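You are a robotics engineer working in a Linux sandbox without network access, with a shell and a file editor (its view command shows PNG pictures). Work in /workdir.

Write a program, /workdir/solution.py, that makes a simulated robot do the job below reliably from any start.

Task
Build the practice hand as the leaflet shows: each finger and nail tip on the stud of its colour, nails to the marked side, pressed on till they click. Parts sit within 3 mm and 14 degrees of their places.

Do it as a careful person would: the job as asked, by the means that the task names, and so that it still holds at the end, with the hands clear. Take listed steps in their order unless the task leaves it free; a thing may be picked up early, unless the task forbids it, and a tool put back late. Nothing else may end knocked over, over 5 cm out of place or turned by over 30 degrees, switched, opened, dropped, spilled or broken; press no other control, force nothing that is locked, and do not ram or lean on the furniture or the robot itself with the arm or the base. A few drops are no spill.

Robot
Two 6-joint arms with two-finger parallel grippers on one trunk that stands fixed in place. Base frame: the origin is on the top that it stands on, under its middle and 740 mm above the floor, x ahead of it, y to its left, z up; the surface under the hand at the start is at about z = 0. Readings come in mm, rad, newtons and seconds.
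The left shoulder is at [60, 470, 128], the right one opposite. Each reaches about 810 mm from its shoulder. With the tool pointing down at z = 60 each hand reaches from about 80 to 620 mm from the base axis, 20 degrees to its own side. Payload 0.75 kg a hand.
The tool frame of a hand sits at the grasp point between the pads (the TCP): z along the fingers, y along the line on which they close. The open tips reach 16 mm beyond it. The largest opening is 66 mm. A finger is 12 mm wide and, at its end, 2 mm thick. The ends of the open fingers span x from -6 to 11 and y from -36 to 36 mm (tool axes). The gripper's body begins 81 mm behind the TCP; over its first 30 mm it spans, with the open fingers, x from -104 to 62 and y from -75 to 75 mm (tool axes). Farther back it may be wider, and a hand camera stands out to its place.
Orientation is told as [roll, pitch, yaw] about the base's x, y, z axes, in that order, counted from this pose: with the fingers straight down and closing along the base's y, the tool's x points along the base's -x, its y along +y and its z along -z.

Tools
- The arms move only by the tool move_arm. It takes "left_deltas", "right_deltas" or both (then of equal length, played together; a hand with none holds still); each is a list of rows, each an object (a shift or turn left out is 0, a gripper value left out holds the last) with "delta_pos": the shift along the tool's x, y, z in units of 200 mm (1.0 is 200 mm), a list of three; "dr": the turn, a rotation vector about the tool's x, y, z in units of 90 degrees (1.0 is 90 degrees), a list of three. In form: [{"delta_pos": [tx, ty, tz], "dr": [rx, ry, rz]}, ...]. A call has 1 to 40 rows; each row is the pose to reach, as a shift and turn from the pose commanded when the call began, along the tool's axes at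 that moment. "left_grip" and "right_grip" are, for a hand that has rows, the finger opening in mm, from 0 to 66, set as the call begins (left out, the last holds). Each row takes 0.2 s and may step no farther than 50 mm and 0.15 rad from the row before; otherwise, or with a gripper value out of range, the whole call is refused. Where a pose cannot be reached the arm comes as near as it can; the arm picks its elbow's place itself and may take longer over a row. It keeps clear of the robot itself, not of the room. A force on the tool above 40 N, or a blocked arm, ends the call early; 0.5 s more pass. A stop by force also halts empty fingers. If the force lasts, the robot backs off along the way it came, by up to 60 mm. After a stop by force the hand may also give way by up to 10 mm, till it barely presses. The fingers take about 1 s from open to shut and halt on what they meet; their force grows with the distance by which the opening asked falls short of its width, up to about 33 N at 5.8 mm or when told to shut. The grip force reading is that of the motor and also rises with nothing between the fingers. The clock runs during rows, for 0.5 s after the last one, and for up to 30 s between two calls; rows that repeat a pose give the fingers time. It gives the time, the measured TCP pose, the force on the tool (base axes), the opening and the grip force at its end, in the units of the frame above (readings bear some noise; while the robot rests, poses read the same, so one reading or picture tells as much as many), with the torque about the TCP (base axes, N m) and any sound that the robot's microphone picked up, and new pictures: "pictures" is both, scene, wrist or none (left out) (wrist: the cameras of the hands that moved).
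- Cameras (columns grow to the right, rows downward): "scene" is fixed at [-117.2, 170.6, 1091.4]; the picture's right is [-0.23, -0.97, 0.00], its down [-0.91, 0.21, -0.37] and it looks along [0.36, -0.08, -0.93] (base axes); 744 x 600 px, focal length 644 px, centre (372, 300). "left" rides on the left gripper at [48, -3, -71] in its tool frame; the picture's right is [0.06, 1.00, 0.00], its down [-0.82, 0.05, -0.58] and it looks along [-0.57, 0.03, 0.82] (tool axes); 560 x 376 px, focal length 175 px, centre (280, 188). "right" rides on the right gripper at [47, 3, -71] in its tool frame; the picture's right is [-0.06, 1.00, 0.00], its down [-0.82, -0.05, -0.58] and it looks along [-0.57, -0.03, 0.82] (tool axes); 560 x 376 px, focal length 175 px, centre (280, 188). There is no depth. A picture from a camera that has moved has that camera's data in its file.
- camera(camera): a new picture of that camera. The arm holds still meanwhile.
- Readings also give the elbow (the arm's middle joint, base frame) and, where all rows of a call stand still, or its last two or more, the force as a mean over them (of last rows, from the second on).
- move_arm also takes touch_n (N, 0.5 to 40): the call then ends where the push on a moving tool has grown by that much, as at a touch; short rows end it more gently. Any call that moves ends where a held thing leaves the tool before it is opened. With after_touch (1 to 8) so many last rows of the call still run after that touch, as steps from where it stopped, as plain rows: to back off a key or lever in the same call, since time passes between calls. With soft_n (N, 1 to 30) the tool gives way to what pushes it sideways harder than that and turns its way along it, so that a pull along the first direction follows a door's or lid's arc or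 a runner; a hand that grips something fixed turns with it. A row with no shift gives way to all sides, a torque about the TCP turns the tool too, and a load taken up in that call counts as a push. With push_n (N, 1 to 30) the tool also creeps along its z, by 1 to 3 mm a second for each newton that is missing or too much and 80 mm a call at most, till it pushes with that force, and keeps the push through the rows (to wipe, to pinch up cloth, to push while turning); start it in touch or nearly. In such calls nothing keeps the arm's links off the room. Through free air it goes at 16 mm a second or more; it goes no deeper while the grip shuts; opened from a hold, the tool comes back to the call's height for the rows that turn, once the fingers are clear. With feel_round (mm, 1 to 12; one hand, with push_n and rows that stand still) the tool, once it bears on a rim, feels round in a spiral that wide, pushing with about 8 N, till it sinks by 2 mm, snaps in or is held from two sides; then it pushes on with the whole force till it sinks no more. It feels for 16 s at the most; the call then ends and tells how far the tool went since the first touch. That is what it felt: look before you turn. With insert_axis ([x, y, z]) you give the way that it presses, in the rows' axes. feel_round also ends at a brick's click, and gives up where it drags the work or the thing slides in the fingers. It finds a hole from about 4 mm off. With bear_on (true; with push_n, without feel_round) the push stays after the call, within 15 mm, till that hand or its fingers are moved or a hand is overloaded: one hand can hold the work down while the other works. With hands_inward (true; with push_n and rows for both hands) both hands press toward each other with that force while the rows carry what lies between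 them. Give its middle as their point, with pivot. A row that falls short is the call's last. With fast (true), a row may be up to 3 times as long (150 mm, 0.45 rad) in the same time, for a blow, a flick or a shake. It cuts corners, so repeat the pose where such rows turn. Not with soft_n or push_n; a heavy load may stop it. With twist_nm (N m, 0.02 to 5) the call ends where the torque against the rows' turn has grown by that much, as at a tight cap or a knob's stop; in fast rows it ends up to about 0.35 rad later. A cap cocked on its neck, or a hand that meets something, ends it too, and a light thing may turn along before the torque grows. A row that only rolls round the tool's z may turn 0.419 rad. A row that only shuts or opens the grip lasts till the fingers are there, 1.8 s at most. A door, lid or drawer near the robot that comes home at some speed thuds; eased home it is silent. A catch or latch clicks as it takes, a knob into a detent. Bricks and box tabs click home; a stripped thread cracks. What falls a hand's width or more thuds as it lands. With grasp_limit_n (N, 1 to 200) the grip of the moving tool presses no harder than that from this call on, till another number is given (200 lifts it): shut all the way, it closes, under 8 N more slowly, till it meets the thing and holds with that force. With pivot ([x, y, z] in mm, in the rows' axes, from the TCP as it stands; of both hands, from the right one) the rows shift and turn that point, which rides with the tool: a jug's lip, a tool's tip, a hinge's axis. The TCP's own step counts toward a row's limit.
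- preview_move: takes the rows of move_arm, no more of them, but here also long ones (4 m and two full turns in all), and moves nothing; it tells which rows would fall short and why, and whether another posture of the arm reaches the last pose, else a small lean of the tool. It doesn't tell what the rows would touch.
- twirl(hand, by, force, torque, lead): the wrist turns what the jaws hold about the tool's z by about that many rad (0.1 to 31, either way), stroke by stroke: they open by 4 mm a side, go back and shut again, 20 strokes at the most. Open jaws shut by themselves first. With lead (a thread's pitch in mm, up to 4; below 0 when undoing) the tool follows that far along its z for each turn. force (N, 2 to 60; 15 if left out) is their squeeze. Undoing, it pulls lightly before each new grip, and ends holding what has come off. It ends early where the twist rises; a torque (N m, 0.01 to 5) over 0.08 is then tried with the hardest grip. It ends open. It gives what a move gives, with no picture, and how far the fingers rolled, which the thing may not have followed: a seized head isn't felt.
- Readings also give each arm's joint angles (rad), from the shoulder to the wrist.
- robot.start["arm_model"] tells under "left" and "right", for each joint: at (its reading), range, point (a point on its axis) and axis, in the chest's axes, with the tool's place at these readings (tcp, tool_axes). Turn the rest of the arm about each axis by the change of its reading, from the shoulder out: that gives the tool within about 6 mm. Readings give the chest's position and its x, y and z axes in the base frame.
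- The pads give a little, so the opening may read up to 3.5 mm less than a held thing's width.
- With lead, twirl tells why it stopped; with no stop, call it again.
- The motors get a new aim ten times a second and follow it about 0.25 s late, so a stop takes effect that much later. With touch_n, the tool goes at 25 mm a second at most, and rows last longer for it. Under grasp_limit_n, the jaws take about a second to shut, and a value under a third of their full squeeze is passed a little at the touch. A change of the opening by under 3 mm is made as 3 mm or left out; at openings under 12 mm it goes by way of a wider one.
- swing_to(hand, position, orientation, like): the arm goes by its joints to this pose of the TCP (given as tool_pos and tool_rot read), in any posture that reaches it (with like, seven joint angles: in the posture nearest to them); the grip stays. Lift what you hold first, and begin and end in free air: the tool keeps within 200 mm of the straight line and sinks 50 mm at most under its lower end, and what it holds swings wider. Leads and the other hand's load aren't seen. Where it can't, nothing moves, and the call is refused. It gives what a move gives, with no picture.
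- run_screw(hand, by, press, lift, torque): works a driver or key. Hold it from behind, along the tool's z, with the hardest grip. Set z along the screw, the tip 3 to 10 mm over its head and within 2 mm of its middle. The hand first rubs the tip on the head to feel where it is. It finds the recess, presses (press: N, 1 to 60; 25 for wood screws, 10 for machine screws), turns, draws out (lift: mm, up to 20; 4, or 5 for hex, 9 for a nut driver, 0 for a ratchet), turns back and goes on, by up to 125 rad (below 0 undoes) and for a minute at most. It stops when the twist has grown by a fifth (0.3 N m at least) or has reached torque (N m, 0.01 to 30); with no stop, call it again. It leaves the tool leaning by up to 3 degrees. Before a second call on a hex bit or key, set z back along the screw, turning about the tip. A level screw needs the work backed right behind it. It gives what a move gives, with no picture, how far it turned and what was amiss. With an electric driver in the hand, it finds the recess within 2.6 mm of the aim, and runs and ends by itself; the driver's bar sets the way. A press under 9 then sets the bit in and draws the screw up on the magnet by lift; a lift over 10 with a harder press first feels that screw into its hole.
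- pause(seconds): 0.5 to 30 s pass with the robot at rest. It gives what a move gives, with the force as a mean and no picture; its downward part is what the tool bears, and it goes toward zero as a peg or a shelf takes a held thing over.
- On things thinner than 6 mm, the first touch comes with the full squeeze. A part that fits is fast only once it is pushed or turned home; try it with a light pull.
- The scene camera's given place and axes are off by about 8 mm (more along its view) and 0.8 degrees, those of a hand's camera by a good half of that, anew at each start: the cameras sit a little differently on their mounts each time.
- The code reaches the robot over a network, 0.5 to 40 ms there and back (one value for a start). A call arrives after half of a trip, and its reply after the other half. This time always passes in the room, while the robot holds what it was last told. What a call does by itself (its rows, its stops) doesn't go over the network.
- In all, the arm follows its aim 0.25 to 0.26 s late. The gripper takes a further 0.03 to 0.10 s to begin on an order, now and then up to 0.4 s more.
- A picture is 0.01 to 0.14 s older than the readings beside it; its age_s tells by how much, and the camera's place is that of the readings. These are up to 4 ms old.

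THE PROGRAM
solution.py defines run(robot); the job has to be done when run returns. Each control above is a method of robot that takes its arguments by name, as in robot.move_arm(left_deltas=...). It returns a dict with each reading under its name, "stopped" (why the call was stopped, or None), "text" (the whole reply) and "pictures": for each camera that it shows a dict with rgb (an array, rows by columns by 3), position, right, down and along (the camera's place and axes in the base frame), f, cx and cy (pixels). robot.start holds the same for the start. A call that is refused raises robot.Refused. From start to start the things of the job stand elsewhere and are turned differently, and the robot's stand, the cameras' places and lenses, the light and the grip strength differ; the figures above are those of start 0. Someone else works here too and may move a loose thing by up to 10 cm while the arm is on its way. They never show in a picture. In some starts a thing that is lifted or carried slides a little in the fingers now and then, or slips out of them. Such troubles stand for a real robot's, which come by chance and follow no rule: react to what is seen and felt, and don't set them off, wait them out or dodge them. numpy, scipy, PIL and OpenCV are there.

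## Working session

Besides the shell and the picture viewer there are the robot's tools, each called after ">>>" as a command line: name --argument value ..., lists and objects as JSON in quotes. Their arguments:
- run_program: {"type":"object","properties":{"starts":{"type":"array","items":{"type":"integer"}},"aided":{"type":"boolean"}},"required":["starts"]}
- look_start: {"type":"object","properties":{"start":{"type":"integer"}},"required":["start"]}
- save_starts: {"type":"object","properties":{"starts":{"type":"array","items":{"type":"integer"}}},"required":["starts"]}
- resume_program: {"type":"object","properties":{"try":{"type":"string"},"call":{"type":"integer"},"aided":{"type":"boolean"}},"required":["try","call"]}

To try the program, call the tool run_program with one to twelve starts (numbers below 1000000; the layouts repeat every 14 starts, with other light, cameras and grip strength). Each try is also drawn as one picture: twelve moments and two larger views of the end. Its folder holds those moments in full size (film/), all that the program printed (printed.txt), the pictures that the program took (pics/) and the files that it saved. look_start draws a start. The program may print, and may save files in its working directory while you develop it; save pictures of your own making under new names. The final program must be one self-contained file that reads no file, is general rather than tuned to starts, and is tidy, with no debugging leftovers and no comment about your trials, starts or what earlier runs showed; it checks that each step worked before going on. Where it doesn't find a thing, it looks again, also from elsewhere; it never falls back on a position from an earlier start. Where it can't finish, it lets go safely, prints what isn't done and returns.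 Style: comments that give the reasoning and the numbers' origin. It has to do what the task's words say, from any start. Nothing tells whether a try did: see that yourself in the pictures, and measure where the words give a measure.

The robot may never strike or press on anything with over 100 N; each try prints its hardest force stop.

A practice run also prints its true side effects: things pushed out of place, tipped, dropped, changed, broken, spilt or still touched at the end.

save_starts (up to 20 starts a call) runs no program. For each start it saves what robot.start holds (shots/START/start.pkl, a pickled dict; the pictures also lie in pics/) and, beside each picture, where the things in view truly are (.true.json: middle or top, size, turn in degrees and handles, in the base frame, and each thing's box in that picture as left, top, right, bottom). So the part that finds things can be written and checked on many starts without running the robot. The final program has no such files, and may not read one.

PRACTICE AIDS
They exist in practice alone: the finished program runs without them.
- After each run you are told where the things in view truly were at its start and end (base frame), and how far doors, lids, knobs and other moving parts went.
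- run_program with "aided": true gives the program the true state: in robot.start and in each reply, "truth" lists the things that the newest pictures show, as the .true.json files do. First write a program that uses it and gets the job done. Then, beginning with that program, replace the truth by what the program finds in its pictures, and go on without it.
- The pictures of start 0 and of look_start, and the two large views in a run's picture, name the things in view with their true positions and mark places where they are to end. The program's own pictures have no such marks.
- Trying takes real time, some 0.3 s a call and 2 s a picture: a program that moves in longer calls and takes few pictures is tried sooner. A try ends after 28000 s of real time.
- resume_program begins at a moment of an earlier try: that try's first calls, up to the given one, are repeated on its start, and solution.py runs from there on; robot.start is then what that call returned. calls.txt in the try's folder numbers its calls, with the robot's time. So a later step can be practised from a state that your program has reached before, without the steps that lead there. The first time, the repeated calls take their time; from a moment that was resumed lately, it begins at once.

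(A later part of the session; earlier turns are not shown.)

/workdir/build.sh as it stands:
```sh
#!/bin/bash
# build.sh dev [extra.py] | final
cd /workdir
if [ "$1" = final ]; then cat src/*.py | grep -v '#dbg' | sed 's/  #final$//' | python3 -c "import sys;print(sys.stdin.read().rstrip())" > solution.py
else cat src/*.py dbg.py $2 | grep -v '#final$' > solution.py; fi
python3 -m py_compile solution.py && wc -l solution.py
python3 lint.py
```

>>> run_program --starts '[56,57,58,59,60,61]' --aided false

```text
start 56: the program ran to its end; ended at 1274 s after 729 calls; force stops 0; side effects: none; picture: runs/028_start56/film.png
truly, at the start (base frame, mm): practice hand stand middle [256.0, 11.0, 57.0], turned 96.0 degrees; practice thumb middle [120.0, 213.0, 35.0], turned -90.0 degrees; nail tip middle [332.0, -281.0, 8.0], turned -178.0 degrees; yellow banded finger middle [205.0, 213.0, 42.0], turned -55.0 degrees; nail tip middle [189.0, -315.0, 7.0], turned -89.0 degrees; green banded finger middle [165.0, 293.0, 47.0], turned 127.0 degrees; nail tip middle [169.0, -174.0, 35.0], turned -32.0 degrees; blue banded finger middle [178.0, 348.0, 8.0], turned 95.0 degrees; nail tip middle [0.0, -118.0, 8.0], turned -64.0 degrees; purple banded finger middle [273.0, 136.0, 7.0], turned 68.0 degrees; nail tip middle [32.0, -254.0, 6.0], turned -166.0 degrees; practice hand parts board middle [168.0, -213.0, 10.0], turned -92.0 degrees; towel middle [420.0, 779.0, 20.0], its own corners [[343.0, 677.0, 22.0], [397.0, 792.0, 2.0], [340.0, 905.0, 8.0], [535.0, 748.0, 3.0]], 36% lying open; practice hand leaflet middle [471.0, -75.0, 133.0], turned -95.0 degrees; practice hand parts board middle [165.0, 253.0, 10.0], turned -90.0 degrees
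truly, at the end (base frame, mm): practice hand stand middle [256.0, 13.0, 57.0], turned 98.0 degrees; practice thumb middle [264.0, -44.0, 90.0], turned 94.0 degrees; nail tip middle [265.0, -44.0, 121.0], turned 98.0 degrees; yellow banded finger middle [260.0, -14.0, 131.0], turned 94.0 degrees; nail tip middle [260.0, -14.0, 167.0], turned 99.0 degrees; green banded finger middle [257.0, 9.0, 136.0], turned 101.0 degrees; nail tip middle [257.0, 9.0, 177.0], turned 96.0 degrees; blue banded finger middle [254.0, 32.0, 133.0], turned 99.0 degrees; nail tip middle [254.0, 31.0, 171.0], turned 99.0 degrees; purple banded finger middle [251.0, 54.0, 126.0], turned 96.0 degrees; nail tip middle [251.0, 54.0, 156.0], turned 95.0 degrees; practice hand parts board middle [164.0, 238.0, 10.0], turned -90.0 degrees; practice hand parts board middle [179.0, -211.0, 10.0], turned -90.0 degrees; practice hand leaflet middle [471.0, -75.0, 133.0], turned -95.0 degrees
The purple finger: it does not go onto its stud.
All ten parts have clicked home.

start 57: the program ran to its end; ended at 1462 s after 820 calls; force stops 0; side effects: none; picture: runs/028_start57/film.png
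truly, at the start (base frame, mm): practice hand stand middle [175.0, 3.0, 57.0], turned 150.0 degrees; practice thumb middle [354.0, 197.0, 10.0], turned 6.0 degrees; nail tip middle [312.0, -266.0, 9.0], turned 166.0 degrees; yellow banded finger middle [209.0, 154.0, 8.0], turned -98.0 degrees; nail tip middle [163.0, -110.0, 9.0], turned -89.0 degrees; green banded finger middle [15.0, 262.0, 9.0], turned 160.0 degrees; nail tip middle [307.0, -315.0, 9.0], turned 32.0 degrees; blue banded finger middle [156.0, 128.0, 8.0], turned 59.0 degrees; nail tip middle [187.0, -218.0, 34.0], turned 52.0 degrees; purple banded finger middle [37.0, 224.0, 8.0], turned 180.0 degrees; practice hand parts board middle [176.0, -258.0, 10.0], turned -104.0 degrees; practice hand leaflet middle [456.0, 131.0, 133.0], turned -100.0 degrees; towel middle [420.0, 779.0, 20.0], its own corners [[342.0, 677.0, 22.0], [396.0, 792.0, 2.0], [340.0, 905.0, 8.0], [535.0, 748.0, 3.0]], 36% lying open; practice hand parts board middle [165.0, 253.0, 10.0], turned -90.0 degrees
truly, at the end (base frame, mm): practice hand stand middle [175.0, 3.0, 57.0], turned 150.0 degrees; practice thumb middle [225.0, -26.0, 90.0], turned 151.0 degrees; nail tip middle [225.0, -25.0, 121.0], turned 149.0 degrees; yellow banded finger middle [198.0, -10.0, 131.0], turned 149.0 degrees; nail tip middle [199.0, -10.0, 167.0], turned 151.0 degrees; green banded finger middle [179.0, 1.0, 136.0], turned 149.0 degrees; nail tip middle [179.0, 1.0, 177.0], turned 149.0 degrees; blue banded finger middle [159.0, 12.0, 133.0], turned 151.0 degrees; nail tip middle [159.0, 13.0, 171.0], turned 144.0 degrees; purple banded finger middle [139.0, 24.0, 126.0], turned 150.0 degrees; nail tip middle [139.0, 24.0, 156.0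], turned 150.0 degrees; practice hand parts board middle [176.0, -258.0, 10.0], turned -104.0 degrees; practice hand parts board middle [182.0, 244.0, 10.0], turned -90.0 degrees; practice hand leaflet middle [456.0, 131.0, 133.0], turned -100.0 degrees
The blue finger: it does not go onto its stud.
The red nail tip: it is not where it was.
All ten parts have clicked home.

start 58: the program ran to its end; ended at 1840 s after 1011 calls; force stops 0; side effects: none; picture: runs/028_start58/film.png
truly, at the start (base frame, mm): practice hand stand middle [147.0, -27.0, 57.0], turned -82.0 degrees; practice thumb middle [63.0, 184.0, 35.0], turned -96.0 degrees; nail tip middle [5.0, -204.0, 8.0], turned 11.0 degrees; yellow banded finger middle [51.0, 112.0, 8.0], turned -87.0 degrees; nail tip middle [54.0, -220.0, 34.0], turned -93.0 degrees; green banded finger middle [195.0, 251.0, 47.0], turned -116.0 degrees; nail tip middle [119.0, -170.0, 8.0], turned 101.0 degrees; blue banded finger middle [-14.0, 283.0, 8.0], turned -18.0 degrees; nail tip middle [227.0, -170.0, 7.0], turned 95.0 degrees; purple banded finger middle [262.0, 301.0, 7.0], turned 33.0 degrees; nail tip middle [-20.0, -296.0, 6.0], turned 157.0 degrees; practice hand parts board middle [132.0, -264.0, 10.0], turned -93.0 degrees; towel middle [370.0, 729.0, 20.0], its own corners [[292.0, 627.0, 22.0], [346.0, 742.0, 2.0], [290.0, 855.0, 8.0], [485.0, 698.0, 3.0]], 36% lying open; practice hand leaflet middle [419.0, -72.0, 133.0], turned -93.0 degrees; practice hand parts board middle [112.0, 219.0, 10.0], turned -96.0 degrees; tray middle [120.0, 717.0, 11.0], turned -90.0 degrees
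truly, at the end (base frame, mm): practice hand stand middle [147.0, -26.0, 57.0], turned -82.0 degrees; practice thumb middle [138.0, 31.0, 90.0], turned -81.0 degrees; nail tip middle [138.0, 31.0, 121.0], turned -84.0 degrees; yellow banded finger middle [143.0, 1.0, 131.0], turned -80.0 degrees; nail tip middle [143.0, 1.0, 167.0], turned -77.0 degrees; green banded finger middle [146.0, -22.0, 136.0], turned -83.0 degrees; nail tip middle [146.0, -22.0, 177.0], turned -81.0 degrees; blue banded finger middle [149.0, -45.0, 133.0], turned -82.0 degrees; nail tip middle [149.0, -45.0, 171.0], turned -81.0 degrees; purple banded finger middle [153.0, -68.0, 126.0], turned -79.0 degrees; nail tip middle [152.0, -68.0, 156.0], turned -80.0 degrees; practice hand parts board middle [137.0, -277.0, 10.0], turned -97.0 degrees; practice hand parts board middle [129.0, 209.0, 10.0], turned -96.0 degrees; practice hand leaflet middle [419.0, -72.0, 133.0], turned -93.0 degrees
The red finger: the left arm stopped in row 7 (left hand): the held thing left the tool; the commanded pose is now the measured one.
The purple nail tip: there is no place to set it down.
While setting the purple nail tip down: there is no place to set it down.
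While setting the purple nail tip down: there is no place to set it down.
The purple nail tip: the right arm stopped in row 9 (right hand): the held thing left the tool; the commanded pose is now the measured one.
All ten parts have clicked home.

start 59: the program ran to its end; ended at 1139 s after 636 calls; force stops 0; side effects: none; picture: runs/028_start59/film.png
truly, at the start (base frame, mm): practice hand stand middle [257.0, 44.0, 57.0], turned -116.0 degrees; practice thumb middle [295.0, 300.0, 10.0], turned -169.0 degrees; nail tip middle [273.0, -346.0, 10.0], turned 136.0 degrees; yellow banded finger middle [208.0, 205.0, 42.0], turned -53.0 degrees; nail tip middle [80.0, -148.0, 7.0], turned -79.0 degrees; green banded finger middle [245.0, 286.0, 47.0], turned -108.0 degrees; nail tip middle [154.0, -127.0, 7.0], turned -77.0 degrees; blue banded finger middle [28.0, 197.0, 8.0], turned -173.0 degrees; nail tip middle [228.0, -177.0, 34.0], turned -156.0 degrees; purple banded finger middle [125.0, 203.0, 37.0], turned -111.0 degrees; nail tip middle [203.0, -127.0, 6.0], turned -98.0 degrees; practice hand parts board middle [155.0, -229.0, 10.0], turned -81.0 degrees; towel middle [420.0, 779.0, 20.0], its own corners [[343.0, 677.0, 22.0], [397.0, 792.0, 2.0], [340.0, 905.0, 8.0], [535.0, 748.0, 3.0]], 36% lying open; practice hand parts board middle [167.0, 244.0, 10.0], turned -88.0 degrees; practice hand leaflet middle [486.0, 78.0, 133.0], turned -81.0 degrees
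truly, at the end (base frame, mm): practice hand stand middle [256.0, 44.0, 57.0], turned -116.0 degrees; practice thumb middle [282.0, 95.0, 90.0], turned -117.0 degrees; nail tip middle [281.0, 96.0, 121.0], turned -114.0 degrees; yellow banded finger middle [268.0, 68.0, 131.0], turned -120.0 degrees; nail tip middle [268.0, 68.0, 167.0], turned -119.0 degrees; green banded finger middle [258.0, 47.0, 136.0], turned -120.0 degrees; nail tip middle [258.0, 48.0, 177.0], turned -115.0 degrees; blue banded finger middle [248.0, 27.0, 133.0], turned -120.0 degrees; nail tip middle [248.0, 26.0, 171.0], turned -118.0 degrees; purple banded finger middle [238.0, 6.0, 126.0], turned -116.0 degrees; nail tip middle [238.0, 6.0, 156.0], turned -115.0 degrees; practice hand parts board middle [153.0, 242.0, 10.0], turned -84.0 degrees; practice hand parts board middle [155.0, -243.0, 10.0], turned -80.0 degrees; practice hand leaflet middle [486.0, 78.0, 133.0], turned -81.0 degrees
All ten parts have clicked home.

start 60: the program ran to its end; ended at 1513 s after 844 calls; force stops 0; side effects: none; picture: runs/028_start60/film.png
truly, at the start (base frame, mm): practice hand stand middle [167.0, 33.0, 57.0], turned -71.0 degrees; practice thumb middle [79.0, 137.0, 10.0], turned -123.0 degrees; nail tip middle [205.0, -257.0, 36.0], turned -120.0 degrees; yellow banded finger middle [136.0, 351.0, 8.0], turned 84.0 degrees; nail tip middle [132.0, -96.0, 7.0], turned -62.0 degrees; green banded finger middle [248.0, 274.0, 47.0], turned -119.0 degrees; nail tip middle [220.0, -122.0, 7.0], turned 121.0 degrees; blue banded finger middle [25.0, 288.0, 16.0], turned 99.0 degrees; nail tip middle [198.0, -319.0, 7.0], turned -51.0 degrees; purple banded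 finger middle [114.0, 214.0, 37.0], turned -54.0 degrees; nail tip middle [122.0, -320.0, 6.0], turned -99.0 degrees; practice hand parts board middle [165.0, -217.0, 10.0], turned -90.0 degrees; practice hand leaflet middle [489.0, -89.0, 133.0], turned -106.0 degrees; towel middle [420.0, 779.0, 20.0], its own corners [[343.0, 677.0, 22.0], [397.0, 792.0, 2.0], [340.0, 905.0, 8.0], [535.0, 748.0, 3.0]], 36% lying open; practice hand parts board middle [162.0, 247.0, 10.0], turned -99.0 degrees
truly, at the end (base frame, mm): practice hand stand middle [166.0, 32.0, 57.0], turned -71.0 degrees; practice thumb middle [147.0, 86.0, 90.0], turned -69.0 degrees; nail tip middle [147.0, 86.0, 121.0], turned -71.0 degrees; yellow banded finger middle [157.0, 58.0, 131.0], turned -73.0 degrees; nail tip middle [157.0, 58.0, 167.0], turned -70.0 degrees; green banded finger middle [164.0, 36.0, 136.0], turned -73.0 degrees; nail tip middle [164.0, 36.0, 177.0], turned -72.0 degrees; blue banded finger middle [172.0, 14.0, 133.0], turned -71.0 degrees; nail tip middle [172.0, 14.0, 171.0], turned -72.0 degrees; purple banded finger middle [179.0, -8.0, 126.0], turned -75.0 degrees; nail tip middle [179.0, -8.0, 156.0], turned -77.0 degrees; practice hand parts board middle [162.0, 231.0, 10.0], turned -100.0 degrees; practice hand parts board middle [166.0, -188.0, 10.0], turned -90.0 degrees; practice hand leaflet middle [489.0, -89.0, 133.0], turned -106.0 degrees
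The blue nail tip: it is not where it was.
All ten parts have clicked home.

start 61: the program ran to its end; ended at 1468 s after 824 calls; force stops 0; side effects: none; picture: runs/028_start61/film.png
truly, at the start (base frame, mm): practice hand stand middle [188.0, -30.0, 57.0], turned 102.0 degrees; practice thumb middle [30.0, 123.0, 10.0], turned -180.0 degrees; nail tip middle [31.0, -207.0, 8.0], turned 27.0 degrees; yellow banded finger middle [214.0, 99.0, 8.0], turned -96.0 degrees; nail tip middle [35.0, -274.0, 8.0], turned 172.0 degrees; green banded finger middle [155.0, 300.0, 9.0], turned 87.0 degrees; blue banded finger middle [106.0, 92.0, 8.0], turned -105.0 degrees; nail tip middle [245.0, -227.0, 34.0], turned -165.0 degrees; purple banded finger middle [37.0, 292.0, 8.0], turned -180.0 degrees; nail tip middle [287.0, -175.0, 6.0], turned -161.0 degrees; practice hand parts board middle [165.0, -267.0, 10.0], turned -90.0 degrees; towel middle [420.0, 729.0, 20.0], its own corners [[343.0, 627.0, 22.0], [397.0, 742.0, 2.0], [340.0, 855.0, 8.0], [535.0, 698.0, 3.0]], 36% lying open; tray middle [170.0, 717.0, 11.0], turned -90.0 degrees; practice hand parts board middle [165.0, 203.0, 10.0], turned -90.0 degrees; practice hand leaflet middle [497.0, -9.0, 133.0], turned -83.0 degrees
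truly, at the end (base frame, mm): practice hand stand middle [187.0, -27.0, 57.0], turned 102.0 degrees; practice thumb middle [200.0, -83.0, 90.0], turned 103.0 degrees; nail tip middle [200.0, -83.0, 121.0], turned 105.0 degrees; yellow banded finger middle [193.0, -53.0, 131.0], turned 102.0 degrees; nail tip middle [194.0, -53.0, 167.0], turned 103.0 degrees; green banded finger middle [188.0, -31.0, 136.0], turned 103.0 degrees; nail tip middle [189.0, -30.0, 177.0], turned 104.0 degrees; blue banded finger middle [183.0, -8.0, 133.0], turned 106.0 degrees; nail tip middle [184.0, -8.0, 171.0], turned 106.0 degrees; purple banded finger middle [178.0, 14.0, 126.0], turned 100.0 degrees; nail tip middle [179.0, 14.0, 156.0], turned 102.0 degrees; practice hand parts board middle [176.0, -247.0, 10.0], turned -92.0 degrees; practice hand parts board middle [183.0, 204.0, 10.0], turned -91.0 degrees
All ten parts have clicked home.
```

```bash
cd /workdir; ls runs/028_start58 | head; for s in 56 57 58 59 60 61; do echo == $s; head -c 1500 runs/028_start$s/printed.txt; done; head -5 runs/028_start58/calls.txt | cut -c1-300; grep -n -i -E "thud|left the tool|leant|stopped" runs/028_start*/calls.txt | cut -c1-260 | head -30
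```

```text
calls.txt
film
film.png
pics
printed.txt
solution.py
== 56
The purple finger: it does not go onto its stud.
All ten parts have clicked home.
== 57
The blue finger: it does not go onto its stud.
The red nail tip: it is not where it was.
All ten parts have clicked home.
== 58
The red finger: the left arm stopped in row 7 (left hand): the held thing left the tool; the commanded pose is now the measured one.
The purple nail tip: there is no place to set it down.
While setting the purple nail tip down: there is no place to set it down.
While setting the purple nail tip down: there is no place to set it down.
The purple nail tip: the right arm stopped in row 9 (right hand): the held thing left the tool; the commanded pose is now the measured one.
All ten parts have clicked home.
== 59
All ten parts have clicked home.
== 60
The blue nail tip: it is not where it was.
All ten parts have clicked home.
== 61
All ten parts have clicked home.
1 0.8 s swing_to
2 3.4 s move_arm
3 4.1 s move_arm
4 7.5 s move_arm
5 8.3 s move_arm
```

View /workdir/runs/028_start58/film.png

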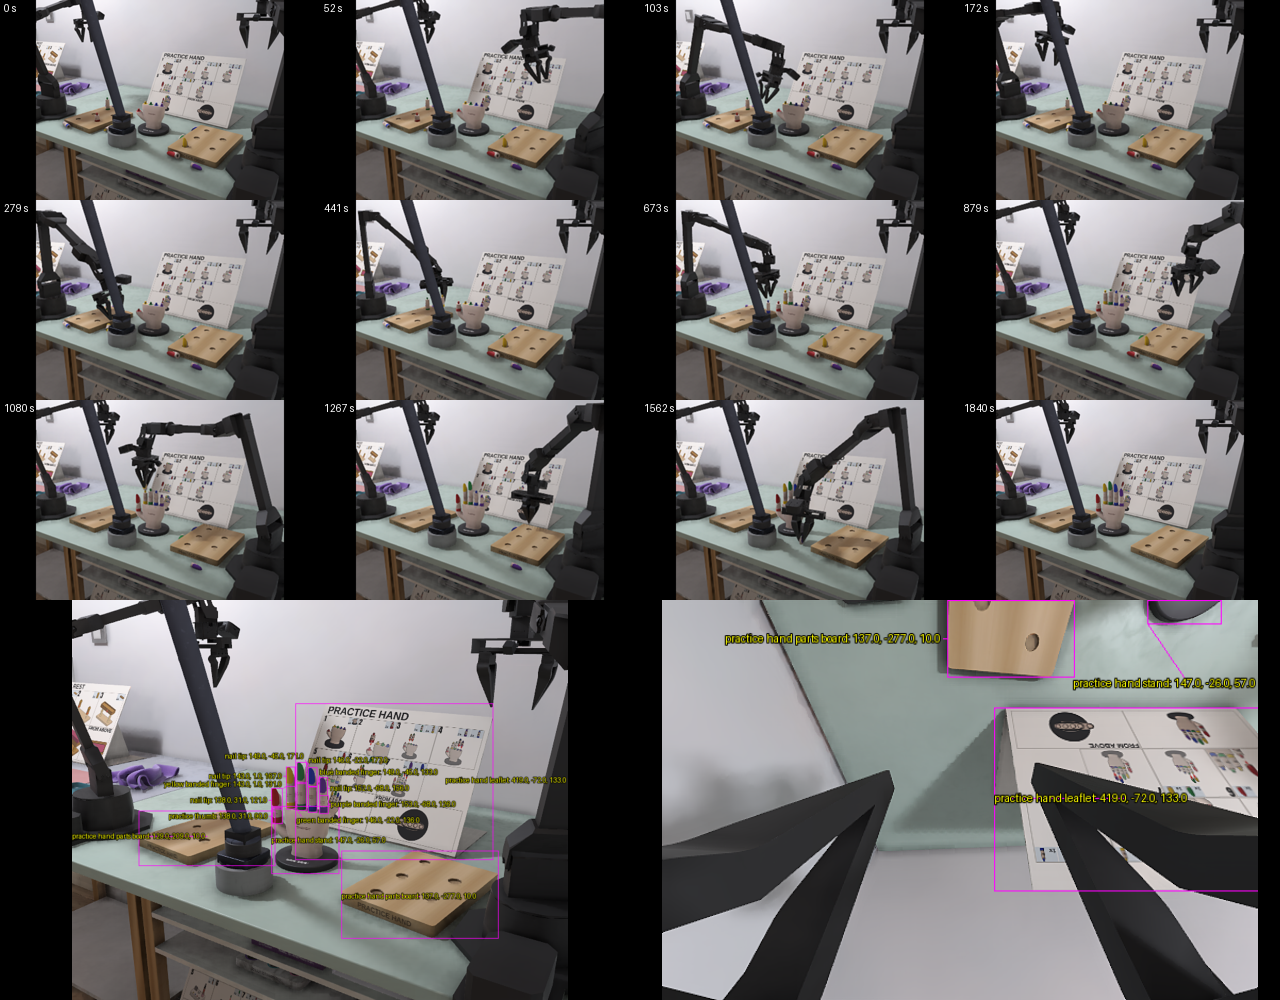

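>>> run_program --starts '[62,63,64,65,66,67]' --aided false

```text
start 62: the program ran to its end; ended at 1360 s after 731 calls; force stops 0; side effects: none; picture: runs/029_start62/film.png
truly, at the start (base frame, mm): practice hand stand middle [152.0, 24.0, 57.0], turned -90.0 degrees; practice thumb middle [126.0, 206.0, 35.0], turned -87.0 degrees; nail tip middle [203.0, -257.0, 36.0], turned -120.0 degrees; yellow banded finger middle [211.0, 210.0, 42.0], turned -52.0 degrees; nail tip middle [44.0, -310.0, 7.0], turned -88.0 degrees; green banded finger middle [249.0, 349.0, 9.0], turned 86.0 degrees; nail tip middle [304.0, -144.0, 9.0], turned 2.0 degrees; blue banded finger middle [189.0, 359.0, 8.0], turned 90.0 degrees; nail tip middle [60.0, -100.0, 8.0], turned -73.0 degrees; purple banded finger middle [301.0, 256.0, 7.0], turned 6.0 degrees; nail tip middle [245.0, -179.0, 33.0], turned 31.0 degrees; practice hand parts board middle [164.0, -217.0, 10.0], turned -90.0 degrees; towel middle [420.0, 779.0, 20.0], its own corners [[342.0, 677.0, 22.0], [396.0, 792.0, 2.0], [340.0, 905.0, 8.0], [535.0, 748.0, 3.0]], 36% lying open; practice hand parts board middle [169.0, 248.0, 10.0], turned -87.0 degrees
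truly, at the end (base frame, mm): practice hand stand middle [152.0, 24.0, 57.0], turned -90.0 degrees; practice thumb middle [152.0, 82.0, 90.0], turned -90.0 degrees; nail tip middle [152.0, 82.0, 121.0], turned -91.0 degrees; yellow banded finger middle [152.0, 51.0, 131.0], turned -96.0 degrees; nail tip middle [152.0, 51.0, 167.0], turned -93.0 degrees; green banded finger middle [152.0, 28.0, 136.0], turned -88.0 degrees; nail tip middle [152.0, 29.0, 177.0], turned -90.0 degrees; blue banded finger middle [152.0, 5.0, 133.0], turned -90.0 degrees; nail tip middle [152.0, 5.0, 171.0], turned -88.0 degrees; purple banded finger middle [152.0, -18.0, 126.0], turned -89.0 degrees; nail tip middle [152.0, -18.0, 156.0], turned -90.0 degrees; practice hand parts board middle [158.0, 241.0, 10.0], turned -88.0 degrees; practice hand parts board middle [163.0, -217.0, 10.0], turned -91.0 degrees
The blue nail tip: it is not where it was.
All ten parts have clicked home.

start 63: the program ran to its end; ended at 1335 s after 771 calls; force stops 1, the hardest at 49 N; side effects: none; picture: runs/029_start63/film.png
truly, at the start (base frame, mm): practice hand stand middle [199.0, 26.0, 57.0], turned -103.0 degrees; practice thumb middle [112.0, 202.0, 35.0], turned -94.0 degrees; nail tip middle [303.0, -284.0, 8.0], turned -5.0 degrees; yellow banded finger middle [264.0, 325.0, 8.0], turned 89.0 degrees; nail tip middle [268.0, -112.0, 7.0], turned 79.0 degrees; green banded finger middle [242.0, 273.0, 47.0], turned -114.0 degrees; nail tip middle [27.0, -211.0, 8.0], turned 158.0 degrees; blue banded finger middle [24.0, 196.0, 8.0], turned -19.0 degrees; nail tip middle [181.0, -340.0, 8.0], turned -81.0 degrees; purple banded finger middle [128.0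, 336.0, 7.0], turned 95.0 degrees; nail tip middle [162.0, -177.0, 33.0], turned -65.0 degrees; towel middle [420.0, 779.0, 20.0], its own corners [[342.0, 677.0, 22.0], [396.0, 792.0, 2.0], [340.0, 905.0, 8.0], [535.0, 748.0, 3.0]], 36% lying open; practice hand parts board middle [159.0, 238.0, 10.0], turned -94.0 degrees; practice hand parts board middle [165.0, -217.0, 10.0], turned -90.0 degrees
truly, at the end (base frame, mm): practice hand stand middle [199.0, 25.0, 57.0], turned -103.0 degrees; practice thumb middle [212.0, 82.0, 90.0], turned -104.0 degrees; nail tip middle [212.0, 82.0, 121.0], turned -103.0 degrees; yellow banded finger middle [205.0, 52.0, 131.0], turned -106.0 degrees; nail tip middle [204.0, 52.0, 167.0], turned -103.0 degrees; green banded finger middle [200.0, 30.0, 136.0], turned -105.0 degrees; nail tip middle [199.0, 30.0, 177.0], turned -106.0 degrees; blue banded finger middle [194.0, 7.0, 133.0], turned -89.0 degrees; nail tip middle [194.0, 7.0, 171.0], turned -94.0 degrees; purple banded finger middle [189.0, -15.0, 126.0], turned -106.0 degrees; nail tip middle [189.0, -16.0, 156.0], turned -105.0 degrees; practice hand parts board middle [174.0, 220.0, 10.0], turned -93.0 degrees; practice hand parts board middle [171.0, -216.0, 10.0], turned -88.0 degrees
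The yellow finger: the left arm stopped in row 3 (left hand): the force on the tool passed its limit at 49 N (the readings are from after the stop); the commanded pose is now the measured one.
All ten parts have clicked home.

start 64: the program ran to its end; ended at 1477 s after 787 calls; force stops 0; side effects: none; picture: runs/029_start64/film.png
truly, at the start (base frame, mm): practice hand stand middle [148.0, 6.0, 57.0], turned -100.0 degrees; practice thumb middle [20.0, 213.0, 35.0], turned -90.0 degrees; nail tip middle [105.0, -257.0, 36.0], turned -120.0 degrees; yellow banded finger middle [105.0, 213.0, 42.0], turned -55.0 degrees; nail tip middle [199.0, -183.0, 7.0], turned 12.0 degrees; green banded finger middle [126.0, 349.0, 9.0], turned -99.0 degrees; nail tip middle [111.0, -311.0, 9.0], turned 93.0 degrees; blue banded finger middle [55.0, 352.0, 8.0], turned 94.0 degrees; nail tip middle [137.0, -78.0, 7.0], turned 94.0 degrees; purple banded finger middle [210.0, 196.0, 7.0], turned -14.0 degrees; nail tip middle [118.0, -113.0, 6.0], turned 78.0 degrees; towel middle [320.0, 779.0, 20.0], its own corners [[242.0, 677.0, 22.0], [296.0, 792.0, 2.0], [240.0, 905.0, 8.0], [435.0, 748.0, 3.0]], 36% lying open; practice hand leaflet middle [381.0, 72.0, 133.0], turned -102.0 degrees
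truly, at the end (base frame, mm): practice hand stand middle [148.0, 6.0, 57.0], turned -100.0 degrees; practice thumb middle [158.0, 63.0, 90.0], turned -103.0 degrees; nail tip middle [157.0, 63.0, 121.0], turned -97.0 degrees; yellow banded finger middle [153.0, 33.0, 131.0], turned -112.0 degrees; nail tip middle [152.0, 33.0, 167.0], turned -105.0 degrees; green banded finger middle [149.0, 10.0, 136.0], turned -99.0 degrees; nail tip middle [148.0, 10.0, 177.0], turned -98.0 degrees; blue banded finger middle [145.0, -12.0, 133.0], turned -96.0 degrees; nail tip middle [144.0, -13.0, 171.0], turned -102.0 degrees; purple banded finger middle [141.0, -35.0, 126.0], turned -112.0 degrees; nail tip middle [141.0, -35.0, 156.0], turned -105.0 degrees; practice hand leaflet middle [381.0, 72.0, 133.0], turned -102.0 degrees; practice hand parts board middle [64.0, 236.0, 10.0], turned -90.0 degrees; practice hand parts board middle [57.0, -211.0, 10.0], turned -93.0 degrees
All ten parts have clicked home.

start 65: the program ran to its end; ended at 1323 s after 729 calls; force stops 0; side effects: none; picture: runs/029_start65/film.png
truly, at the start (base frame, mm): practice hand stand middle [141.0, 28.0, 57.0], turned -7.0 degrees; practice thumb middle [94.0, 205.0, 35.0], turned -80.0 degrees; nail tip middle [64.0, -118.0, 8.0], turned -116.0 degrees; yellow banded finger middle [178.0, 219.0, 42.0], turned -45.0 degrees; nail tip middle [172.0, -311.0, 7.0], turned 78.0 degrees; green banded finger middle [204.0, 305.0, 47.0], turned -100.0 degrees; nail tip middle [243.0, -112.0, 9.0], turned 72.0 degrees; blue banded finger middle [46.0, 278.0, 44.0], turned -10.0 degrees; nail tip middle [246.0, -200.0, 7.0], turned 23.0 degrees; purple banded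 finger middle [108.0, 342.0, 8.0], turned -82.0 degrees; nail tip middle [72.0, -330.0, 7.0], turned 57.0 degrees; practice hand parts board middle [115.0, -217.0, 10.0], turned -90.0 degrees; practice hand parts board middle [132.0, 252.0, 10.0], turned -80.0 degrees; practice hand leaflet middle [419.0, 19.0, 133.0], turned -86.0 degrees; towel middle [370.0, 779.0, 20.0], its own corners [[293.0, 677.0, 22.0], [347.0, 792.0, 2.0], [290.0, 905.0, 8.0], [485.0, 748.0, 3.0]], 36% lying open
truly, at the end (base frame, mm): practice hand stand middle [141.0, 29.0, 57.0], turned -7.0 degrees; practice thumb middle [83.0, 35.0, 90.0], turned -8.0 degrees; nail tip middle [84.0, 35.0, 121.0], turned -10.0 degrees; yellow banded finger middle [114.0, 32.0, 131.0], turned -11.0 degrees; nail tip middle [114.0, 31.0, 167.0], turned -4.0 degrees; green banded finger middle [137.0, 29.0, 136.0], turned -8.0 degrees; nail tip middle [137.0, 29.0, 177.0], turned -7.0 degrees; blue banded finger middle [159.0, 26.0, 133.0], turned -6.0 degrees; nail tip middle [159.0, 26.0, 171.0], turned -9.0 degrees; purple banded finger middle [182.0, 24.0, 126.0], turned -3.0 degrees; nail tip middle [182.0, 23.0, 156.0], turned -7.0 degrees; practice hand parts board middle [135.0, 235.0, 10.0], turned -80.0 degrees; practice hand parts board middle [117.0, -202.0, 10.0], turned -90.0 degrees; practice hand leaflet middle [419.0, 19.0, 133.0], turned -86.0 degrees
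All ten parts have clicked home.

start 66: the program ran to its end; ended at 1558 s after 854 calls; force stops 0; side effects: none; picture: runs/029_start66/film.png
truly, at the start (base frame, mm): practice hand stand middle [174.0, 16.0, 57.0], turned 139.0 degrees; practice thumb middle [235.0, 157.0, 10.0], turned -145.0 degrees; nail tip middle [226.0, -260.0, 36.0], turned -124.0 degrees; yellow banded finger middle [203.0, 328.0, 28.0], turned 45.0 degrees; nail tip middle [114.0, -113.0, 8.0], turned -75.0 degrees; green banded finger middle [311.0, 300.0, 9.0], turned -1.0 degrees; nail tip middle [125.0, -326.0, 9.0], turned -101.0 degrees; blue banded finger middle [33.0, 151.0, 8.0], turned -135.0 degrees; nail tip middle [63.0, -157.0, 7.0], turned 15.0 degrees; purple banded finger middle [68.0, 341.0, 7.0], turned -28.0 degrees; nail tip middle [142.0, -255.0, 33.0], turned -74.0 degrees; practice hand parts board middle [165.0, 253.0, 10.0], turned -78.0 degrees; practice hand parts board middle [189.0, -218.0, 10.0], turned -94.0 degrees; towel middle [420.0, 779.0, 20.0], its own corners [[342.0, 677.0, 22.0], [396.0, 792.0, 2.0], [340.0, 905.0, 8.0], [535.0, 748.0, 3.0]], 36% lying open
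truly, at the end (base frame, mm): practice hand stand middle [170.0, 17.0, 57.0], turned 137.0 degrees; practice thumb middle [212.0, -23.0, 90.0], turned 135.0 degrees; nail tip middle [212.0, -22.0, 121.0], turned 137.0 degrees; yellow banded finger middle [190.0, -2.0, 131.0], turned 135.0 degrees; nail tip middle [190.0, -2.0, 167.0], turned 134.0 degrees; green banded finger middle [173.0, 14.0, 136.0], turned 137.0 degrees; nail tip middle [173.0, 14.0, 177.0], turned 139.0 degrees; blue banded finger middle [156.0, 30.0, 133.0], turned 136.0 degrees; nail tip middle [157.0, 30.0, 171.0], turned 133.0 degrees; purple banded finger middle [140.0, 45.0, 126.0], turned 135.0 degrees; nail tip middle [140.0, 45.0, 156.0], turned 134.0 degrees; practice hand parts board middle [191.0, -218.0, 10.0], turned -95.0 degrees; practice hand parts board middle [170.0, 235.0, 10.0], turned -78.0 degrees; practice hand leaflet middle [448.0, 31.0, 133.0], turned -88.0 degrees
The green nail tip: the right arm stopped in row 1 (right hand): the held thing left the tool; the commanded pose is now the measured one.
The blue nail tip: it is not where it was.
All ten parts have clicked home.

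start 67: the program ran to its end; ended at 1387 s after 768 calls; force stops 0; side effects: none; picture: runs/029_start67/film.png
truly, at the start (base frame, mm): practice hand stand middle [164.0, 28.0, 57.0], turned 75.0 degrees; practice thumb middle [169.0, 365.0, 10.0], turned 92.0 degrees; nail tip middle [205.0, -257.0, 36.0], turned -120.0 degrees; yellow banded finger middle [246.0, 156.0, 8.0], turned 96.0 degrees; nail tip middle [235.0, -337.0, 7.0], turned 59.0 degrees; green banded finger middle [317.0, 222.0, 9.0], turned 22.0 degrees; nail tip middle [165.0, -177.0, 35.0], turned -30.0 degrees; blue banded finger middle [301.0, 179.0, 8.0], turned 8.0 degrees; nail tip middle [208.0, -115.0, 7.0], turned 89.0 degrees; purple banded finger middle [125.0, 353.0, 16.0], turned -161.0 degrees; nail tip middle [23.0, -262.0, 6.0], turned 159.0 degrees; practice hand parts board middle [165.0, -217.0, 10.0], turned -90.0 degrees; towel middle [420.0, 779.0, 20.0], its own corners [[343.0, 677.0, 22.0], [397.0, 792.0, 2.0], [340.0, 905.0, 8.0], [535.0, 748.0, 3.0]], 36% lying open; practice hand parts board middle [165.0, 253.0, 10.0], turned -90.0 degrees
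truly, at the end (base frame, mm): practice hand stand middle [164.0, 28.0, 57.0], turned 75.0 degrees; practice thumb middle [149.0, -27.0, 90.0], turned 76.0 degrees; nail tip middle [149.0, -27.0, 121.0], turned 75.0 degrees; yellow banded finger middle [157.0, 2.0, 131.0], turned 74.0 degrees; nail tip middle [157.0, 2.0, 167.0], turned 72.0 degrees; green banded finger middle [163.0, 24.0, 136.0], turned 74.0 degrees; nail tip middle [163.0, 24.0, 177.0], turned 77.0 degrees; blue banded finger middle [169.0, 46.0, 133.0], turned 79.0 degrees; nail tip middle [169.0, 46.0, 171.0], turned 75.0 degrees; purple banded finger middle [175.0, 69.0, 126.0], turned 75.0 degrees; nail tip middle [175.0, 68.0, 156.0], turned 71.0 degrees; practice hand parts board middle [162.0, 238.0, 10.0], turned -90.0 degrees; practice hand parts board middle [162.0, -232.0, 10.0], turned -88.0 degrees; practice hand leaflet middle [454.0, 24.0, 133.0], turned -84.0 degrees
All ten parts have clicked home.
```

```bash
cd /workdir && cp solution.py final_v1.py; ls runs/029_start63/pics | grep png | tr '\n' ' ' | cut -c1-3000; echo; cat runs/029_start63/pics/$(ls runs/029_start63/pics | grep json | sed -n 40p); echo; cat dbg.py; cat mkres.py
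```

```text
000_left.png 000_right.png 000_scene.png 003_left.png 006_left.png 009_left.png 011_left.png 014_left.png 016_left.png 019_left.png 022_left.png 029_right.png 031_right.png 034_right.png 036_right.png 039_right.png 041_right.png 044_right.png 047_right.png 050_right.png 052_right.png 055_right.png 057_right.png 064_left.png 066_left.png 069_left.png 071_left.png 075_left.png 077_left.png 082_left.png 091_left.png 094_left.png 107_left.png 110_left.png 112_left.png 115_left.png 124_left.png 127_left.png 129_left.png 144_left.png 147_left.png 151_left.png 160_left.png 168_left.png 172_left.png 175_left.png 184_left.png 186_left.png 200_left.png 202_left.png 206_left.png 209_left.png 220_left.png 222_left.png 235_left.png 237_left.png 239_left.png 252_left.png 254_left.png 256_left.png 259_left.png 261_left.png 263_left.png 266_left.png 283_left.png 287_left.png 291_left.png 303_left.png 311_left.png 314_left.png 317_left.png 322_left.png 331_left.png 333_left.png 363_left.png 365_left.png 368_left.png 379_left.png 381_left.png 383_left.png 385_left.png 387_left.png 391_left.png 394_left.png 407_left.png 411_left.png 415_left.png 427_left.png 433_left.png 437_left.png 440_left.png 453_left.png 455_left.png 472_left.png 475_right.png 477_right.png 486_right.png 489_right.png 491_right.png 493_right.png 495_right.png 498_right.png 502_right.png 513_right.png 520_right.png 523_right.png 527_right.png 539_right.png 542_right.png 558_right.png 560_right.png 562_right.png 566_right.png 575_right.png 582_right.png 584_right.png 587_right.png 594_right.png 596_right.png 612_right.png 614_right.png 617_right.png 626_right.png 628_right.png 630_right.png 634_right.png 637_right.png 639_right.png 643_right.png 657_right.png 664_right.png 667_right.png 670_right.png 676_right.png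 678_right.png 693_right.png 696_right.png 701_right.png 705_right.png 720_right.png 722_right.png 725_right.png 733_right.png 741_right.png 743_right.png 747_right.png 753_right.png 755_right.png 776_right.png 796_right.png 798_right.png 800_right.png 804_right.png 811_right.png 813_right.png 829_right.png 

{"position": [316.3, 285.7, 100.8], "right": [-0.1099, 0.9939, 0.0046], "down": [0.5771, 0.06, 0.8145], "along": [0.8093, 0.0922, -0.5802], "f": 175.4, "cx": 280.0, "cy": 188.0, "age_s": 0.073}
import pickle, time as _time, base64, traceback
LOG=[]; T0=_time.time(); TAG=['']; SNAP={}; G={'base':0,'W':np.eye(4),'truth':{}}
np.set_printoptions(precision=1,suppress=True,linewidth=200)
import builtins
_F=open('dbg.txt','w',buffering=1)
def say(*a): builtins.print('#%d'%(len(LOG)+G['base']),*a,file=_F)
def print(*a):
    say('!!',*a)
    if str(a[0]).startswith(('END','GAVE')) or 'File' in str(a[0]): builtins.print(*a)
SZ={(20,40):'Fr',(17,54):'Fy',(18,63):'Fg',(17,58):'Fb',(15,44):'Fp',(18,42):'Nr',(16,38):'Ny',(17,40):'Ng',(16,37):'Nb',(14,35):'Np'}
def tkey(t):
    if 'size' not in t: return None
    k=SZ.get((t['size'][0],t['size'][2]))
    if k: return k
    if 'board' in t['name']: return 'BL' if t['centre'][1]>0 else 'BR'
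    if t['name']=='practice hand stand': return 'S'
    if t['name']=='practice hand leaflet': return 'L'
def pkey(p): return ('N' if p.is_nail else 'F')+p.colour[0]
def note_call(arm,options):
    r=arm.reply; h=arm.hand
    o={k:v for k,v in r.items() if k not in('text',)}
    o.update(real=_time.time()-T0,cpu=_time.process_time(),hand=h,tag=TAG[0],aim=arm.aim.copy(),known=arm.aim_known,lead=arm.bias.copy(),way=arm.way.copy(),target=np.array(arm.target),held=arm.held,options={k:v for k,v in options.items() if 'deltas' not in k},rows=len(options[h+'_deltas']))
    o['pictures']={k:{a:b for a,b in p.items() if a!='rgb'} for k,p in (r.get('pictures') or {}).items()}
    LOG.append(o)
    if _time.time()-T0>G.get('maxtime',6000) and arm.held is None: raise KeyboardInterrupt
    for t in r.get('truth') or []: G['truth'][tkey(t)]=t
    extra=[l for l in r['text'].split('\n') if not l.startswith(('left_','right_','chest','time')) and 'joints allow' not in l and l.strip() and 'picture' not in l and 'so far' not in l]
    if extra: say('   >>',h,' | '.join(extra).replace('the %s tool went since the first touch'%h,'went').replace('; the commanded pose is now the measured one','').replace('it sank and bears again, or is held from two sides','sank').replace('(%s hand)'%h,'')[:200])
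def vs_truth(p,T):
    t=G['truth'].get(pkey(p))
    if T is None: return 'NONE'+(' true %s'%t['centre'] if t else '')
    c=place(T,p.middle); tilt=np.degrees(np.arccos(np.clip(T[2,2],-1,1))); s='%s tilt %.0f'%(c.round(0),tilt)
    if t:
        s+=' ERR %s tilt %.0f'%(c-place(G['W'],t['centre']),tilt-t['tilt'])
        if t['tilt']<20: s+=' yaw %.0f'%(wrap(bearing(T[:3,0])-t['yaw']*DEG-bearing(G['W'][:3,0]))/DEG)
    return s
def tell_scene(job):
    sc=job.scene; T=G['truth']
    if 'BL' in T and 'BR' in T and 'Wset' not in G:
        a=np.array([T['BL']['centre'],T['BR']['centre']])*[1,1,0]; b=np.array([sc.boards[h][:3,3] for h in SIDE])
        R=turn((bearing(b[0]-b[1])-bearing(a[0]-a[1]))*UP); G['W']=pose(b.mean(0)-R@a.mean(0),R); G['Wset']=1
    say('SURVEY t=%d'%(_time.time()-T0),'stand',stand_err(sc.stand))
    for p in sc.parts:
        if not p.mounted: say('  ',pkey(p),'%.2f'%getattr(p,'score',-1),vs_truth(p,p.pose))
def stand_err(S):
    t=G['truth'].get('S'); s='%s %.1f'%(S[:3,3],bearing(S[:3,0])/DEG)
    if t: D=inverse(G['W']@flat_pose(*t['centre'][:2],t['yaw']*DEG)@pose(7*X))@S; s+=' ERR %s %.1f'%(D[:3,3],bearing(D[:3,0])/DEG)
    return s
def tell_part(job,p,what): say(what,pkey(p),'%.2f'%getattr(p,'score',-1),vs_truth(p,p.pose))
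def tell_plan(pl,p):
    g=pl.grasp; T=p.pose@g
    say('plan %s lean %.0f pinch %s open+%.0f roll %.0f'%(pl.arm.hand,np.degrees(np.arctan2(-g[2,0],-g[2,2])),place(g,PINCH),pl.opening-2*p.radius,np.degrees(np.arcsin(T[2,1]))))
def tell_held(job,arm,p,fit):
    D=inverse(arm.held)@fit.pose
    say('held %.2f w %.1f foot %s turn %s'%(fit.score,arm.opening,(fit.pose-arm.held)[:3,3],turn_vector(fit.pose[:3,:3]@arm.held[:3,:3].T)/DEG),vs_truth(p,arm.tool@fit.pose).split('ERR')[-1] if G['truth'] else '')
def tell_stand(job,fit,what='stand'):
    if fit.pose is not None: D=inverse(job.scene.stand)@fit.pose; say(what+' %.2f moved %s %.1f'%(fit.score,D[:3,3],bearing(D[:3,0])/DEG),stand_err(fit.pose))
def tell_seat(job,arm,p,seat,what):
    D=inverse(seat)@arm.tool@arm.held; t=G['truth'].get(pkey(p)); S=G['truth'].get('S'); s=''
    if t and S: s='TRUE %s tilt %d yaw %d'%(place(inverse(flat_pose(*S['centre'][:2],S['yaw']*DEG)@pose(7*X)@p.seat),t['centre'])-p.middle,t['tilt'],wrap((t['yaw']-S['yaw'])*DEG)/DEG)
    say(what,D[:3,3],turn_vector(D)/DEG,'F',np.array(arm.reply[arm.hand+'_force']),'t=%.0f'%arm.reply['time'],s)
def tell_mounted(job,arm,p):
    t=G['truth'].get(pkey(p)); S=G['truth'].get('S'); s=''
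    if t and S: s='TRUE %s tilt %d yaw %d'%(place(inverse(flat_pose(*S['centre'][:2],S['yaw']*DEG)@pose(7*X)@p.seat),t['centre'])-p.middle,t['tilt'],wrap((t['yaw']-S['yaw'])*DEG)/DEG)
    say('MOUNTED',pkey(p),s,'real t=%d'%(_time.time()-T0))
def tell_board(job,sl):
    b=job.scene.boards[sl.side]; t=G['truth'].get('B'+sl.side[0].upper()); D=inverse(sl.board)@b; A=inverse(job.scene.first_boards[sl.side])@b
    say('board off plan',D[:2,3],'%.1f'%(bearing(D[:3,0])/DEG),'total',A[:2,3],'%.1f'%(bearing(A[:3,0])/DEG),'ERR',(b[:3,3]-place(G['W'],t['centre']))[:2] if t else '')
def give_up(job):
    if sum(p.failures for p in job.scene.parts)>G.get('maxfail',25) or len(LOG)>1800: raise KeyboardInterrupt
def state_of(job):
    sc=job.scene
    return dict(arms={h:(a.calibration.given_mount,a.calibration.scaled,a.calibration.table_chroma,a.aim,a.aim_known,a.bias,a.held,a.load) for h,a in job.arms.items()},busy=job.busy,
        scene=(dict(sc.boards),sc.stand,sc.leaflet,[(p.pose,p.mounted) for p in sc.parts]),first=dict(sc.first_boards),G=dict(G,truth=dict(G['truth'])))
def snapshot(job,what,part):
    n=len(LOG)+G['base']; SNAP[n]=dict(state_of(job),what=what,part=job.scene.parts.index(part)); TAG[0]=what+' '+pkey(part); say('==',TAG[0])
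def restore(job,st):
    for h,a in job.arms.items():
        m,x,t,a.aim,a.aim_known,a.bias,a.held,a.load=st['arms'][h]; a.calibration=Calibration(h,m); a.calibration.set(x); a.calibration.table_chroma=t
    job.busy=st['busy']; sc=job.scene; sc.boards,sc.stand,sc.leaflet,P=st['scene']; G.update(st['G'])
    for p,(T,m) in zip(sc.parts,P): p.pose,p.mounted=T,m
    sc.first_boards=st.get('first') or dict(sc.boards); job.lost_track=False
def save_log(job):
    c={h:(a.calibration.given_mount,a.calibration.scaled,a.calibration.table_chroma) for h,a in job.arms.items()}
    pickle.dump((LOG,c,job.scene.boards),open('slim.pkl','wb')); pickle.dump((SNAP,G['base']),open('snap.pkl','wb'))
def dev_run(robot,state=None,base=0,only=None,first=None):
    if state:
        for h in SIDE: robot.start['pictures'].setdefault(h,dict(position=[0,0,0],right=[1,0,0],down=[0,1,0],along=[0,0,1]))
    job=Builder(robot)
    for t in robot.start.get('truth') or []: G['truth'][tkey(t)]=t
    try:
        if state:
            st=pickle.loads(base64.b64decode(state)); restore(job,st); G['base']=base; part=job.scene.parts[st['part']]
            job.taken=(part,None)
            if first and first(job,part): return
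            if st['what']=='mount':
                try: job.mount(job.arms[job.busy],part)
                except Setback as e: print(e); job.recover()
        if only is not None: G['only']=only
        job.build()
    except KeyboardInterrupt: print('GAVE UP')
    except BaseException: print(traceback.format_exc()[-900:])
    finally: save_log(job); print('END calls',len(LOG),'real %d cpu %d'%(_time.time()-T0,_time.process_time()),'mounted',sum(p.mounted for p in job.scene.parts),'failures',sum(p.failures for p in job.scene.parts))
def run(robot): dev_run(robot)
# mkres.py RUN CALL [only keys] [extra.py] : dev build that resumes from the snapshot at that call
import sys,pickle,base64,os
run,n=sys.argv[1],int(sys.argv[2]); S,_=pickle.load(open(f'runs/{run}/snap.pkl','rb'))
only=sys.argv[3] if len(sys.argv)>3 and sys.argv[3]!='-' else None; extra=open(sys.argv[4]).read() if len(sys.argv)>4 else 'first=None\n'
open('/tmp/res.py','w').write(extra+'def run(robot): dev_run(robot,%r,%d,%r,first)\n'%(base64.b64encode(pickle.dumps(S[n])),n,only))
os.system('./build.sh dev /tmp/res.py')
```

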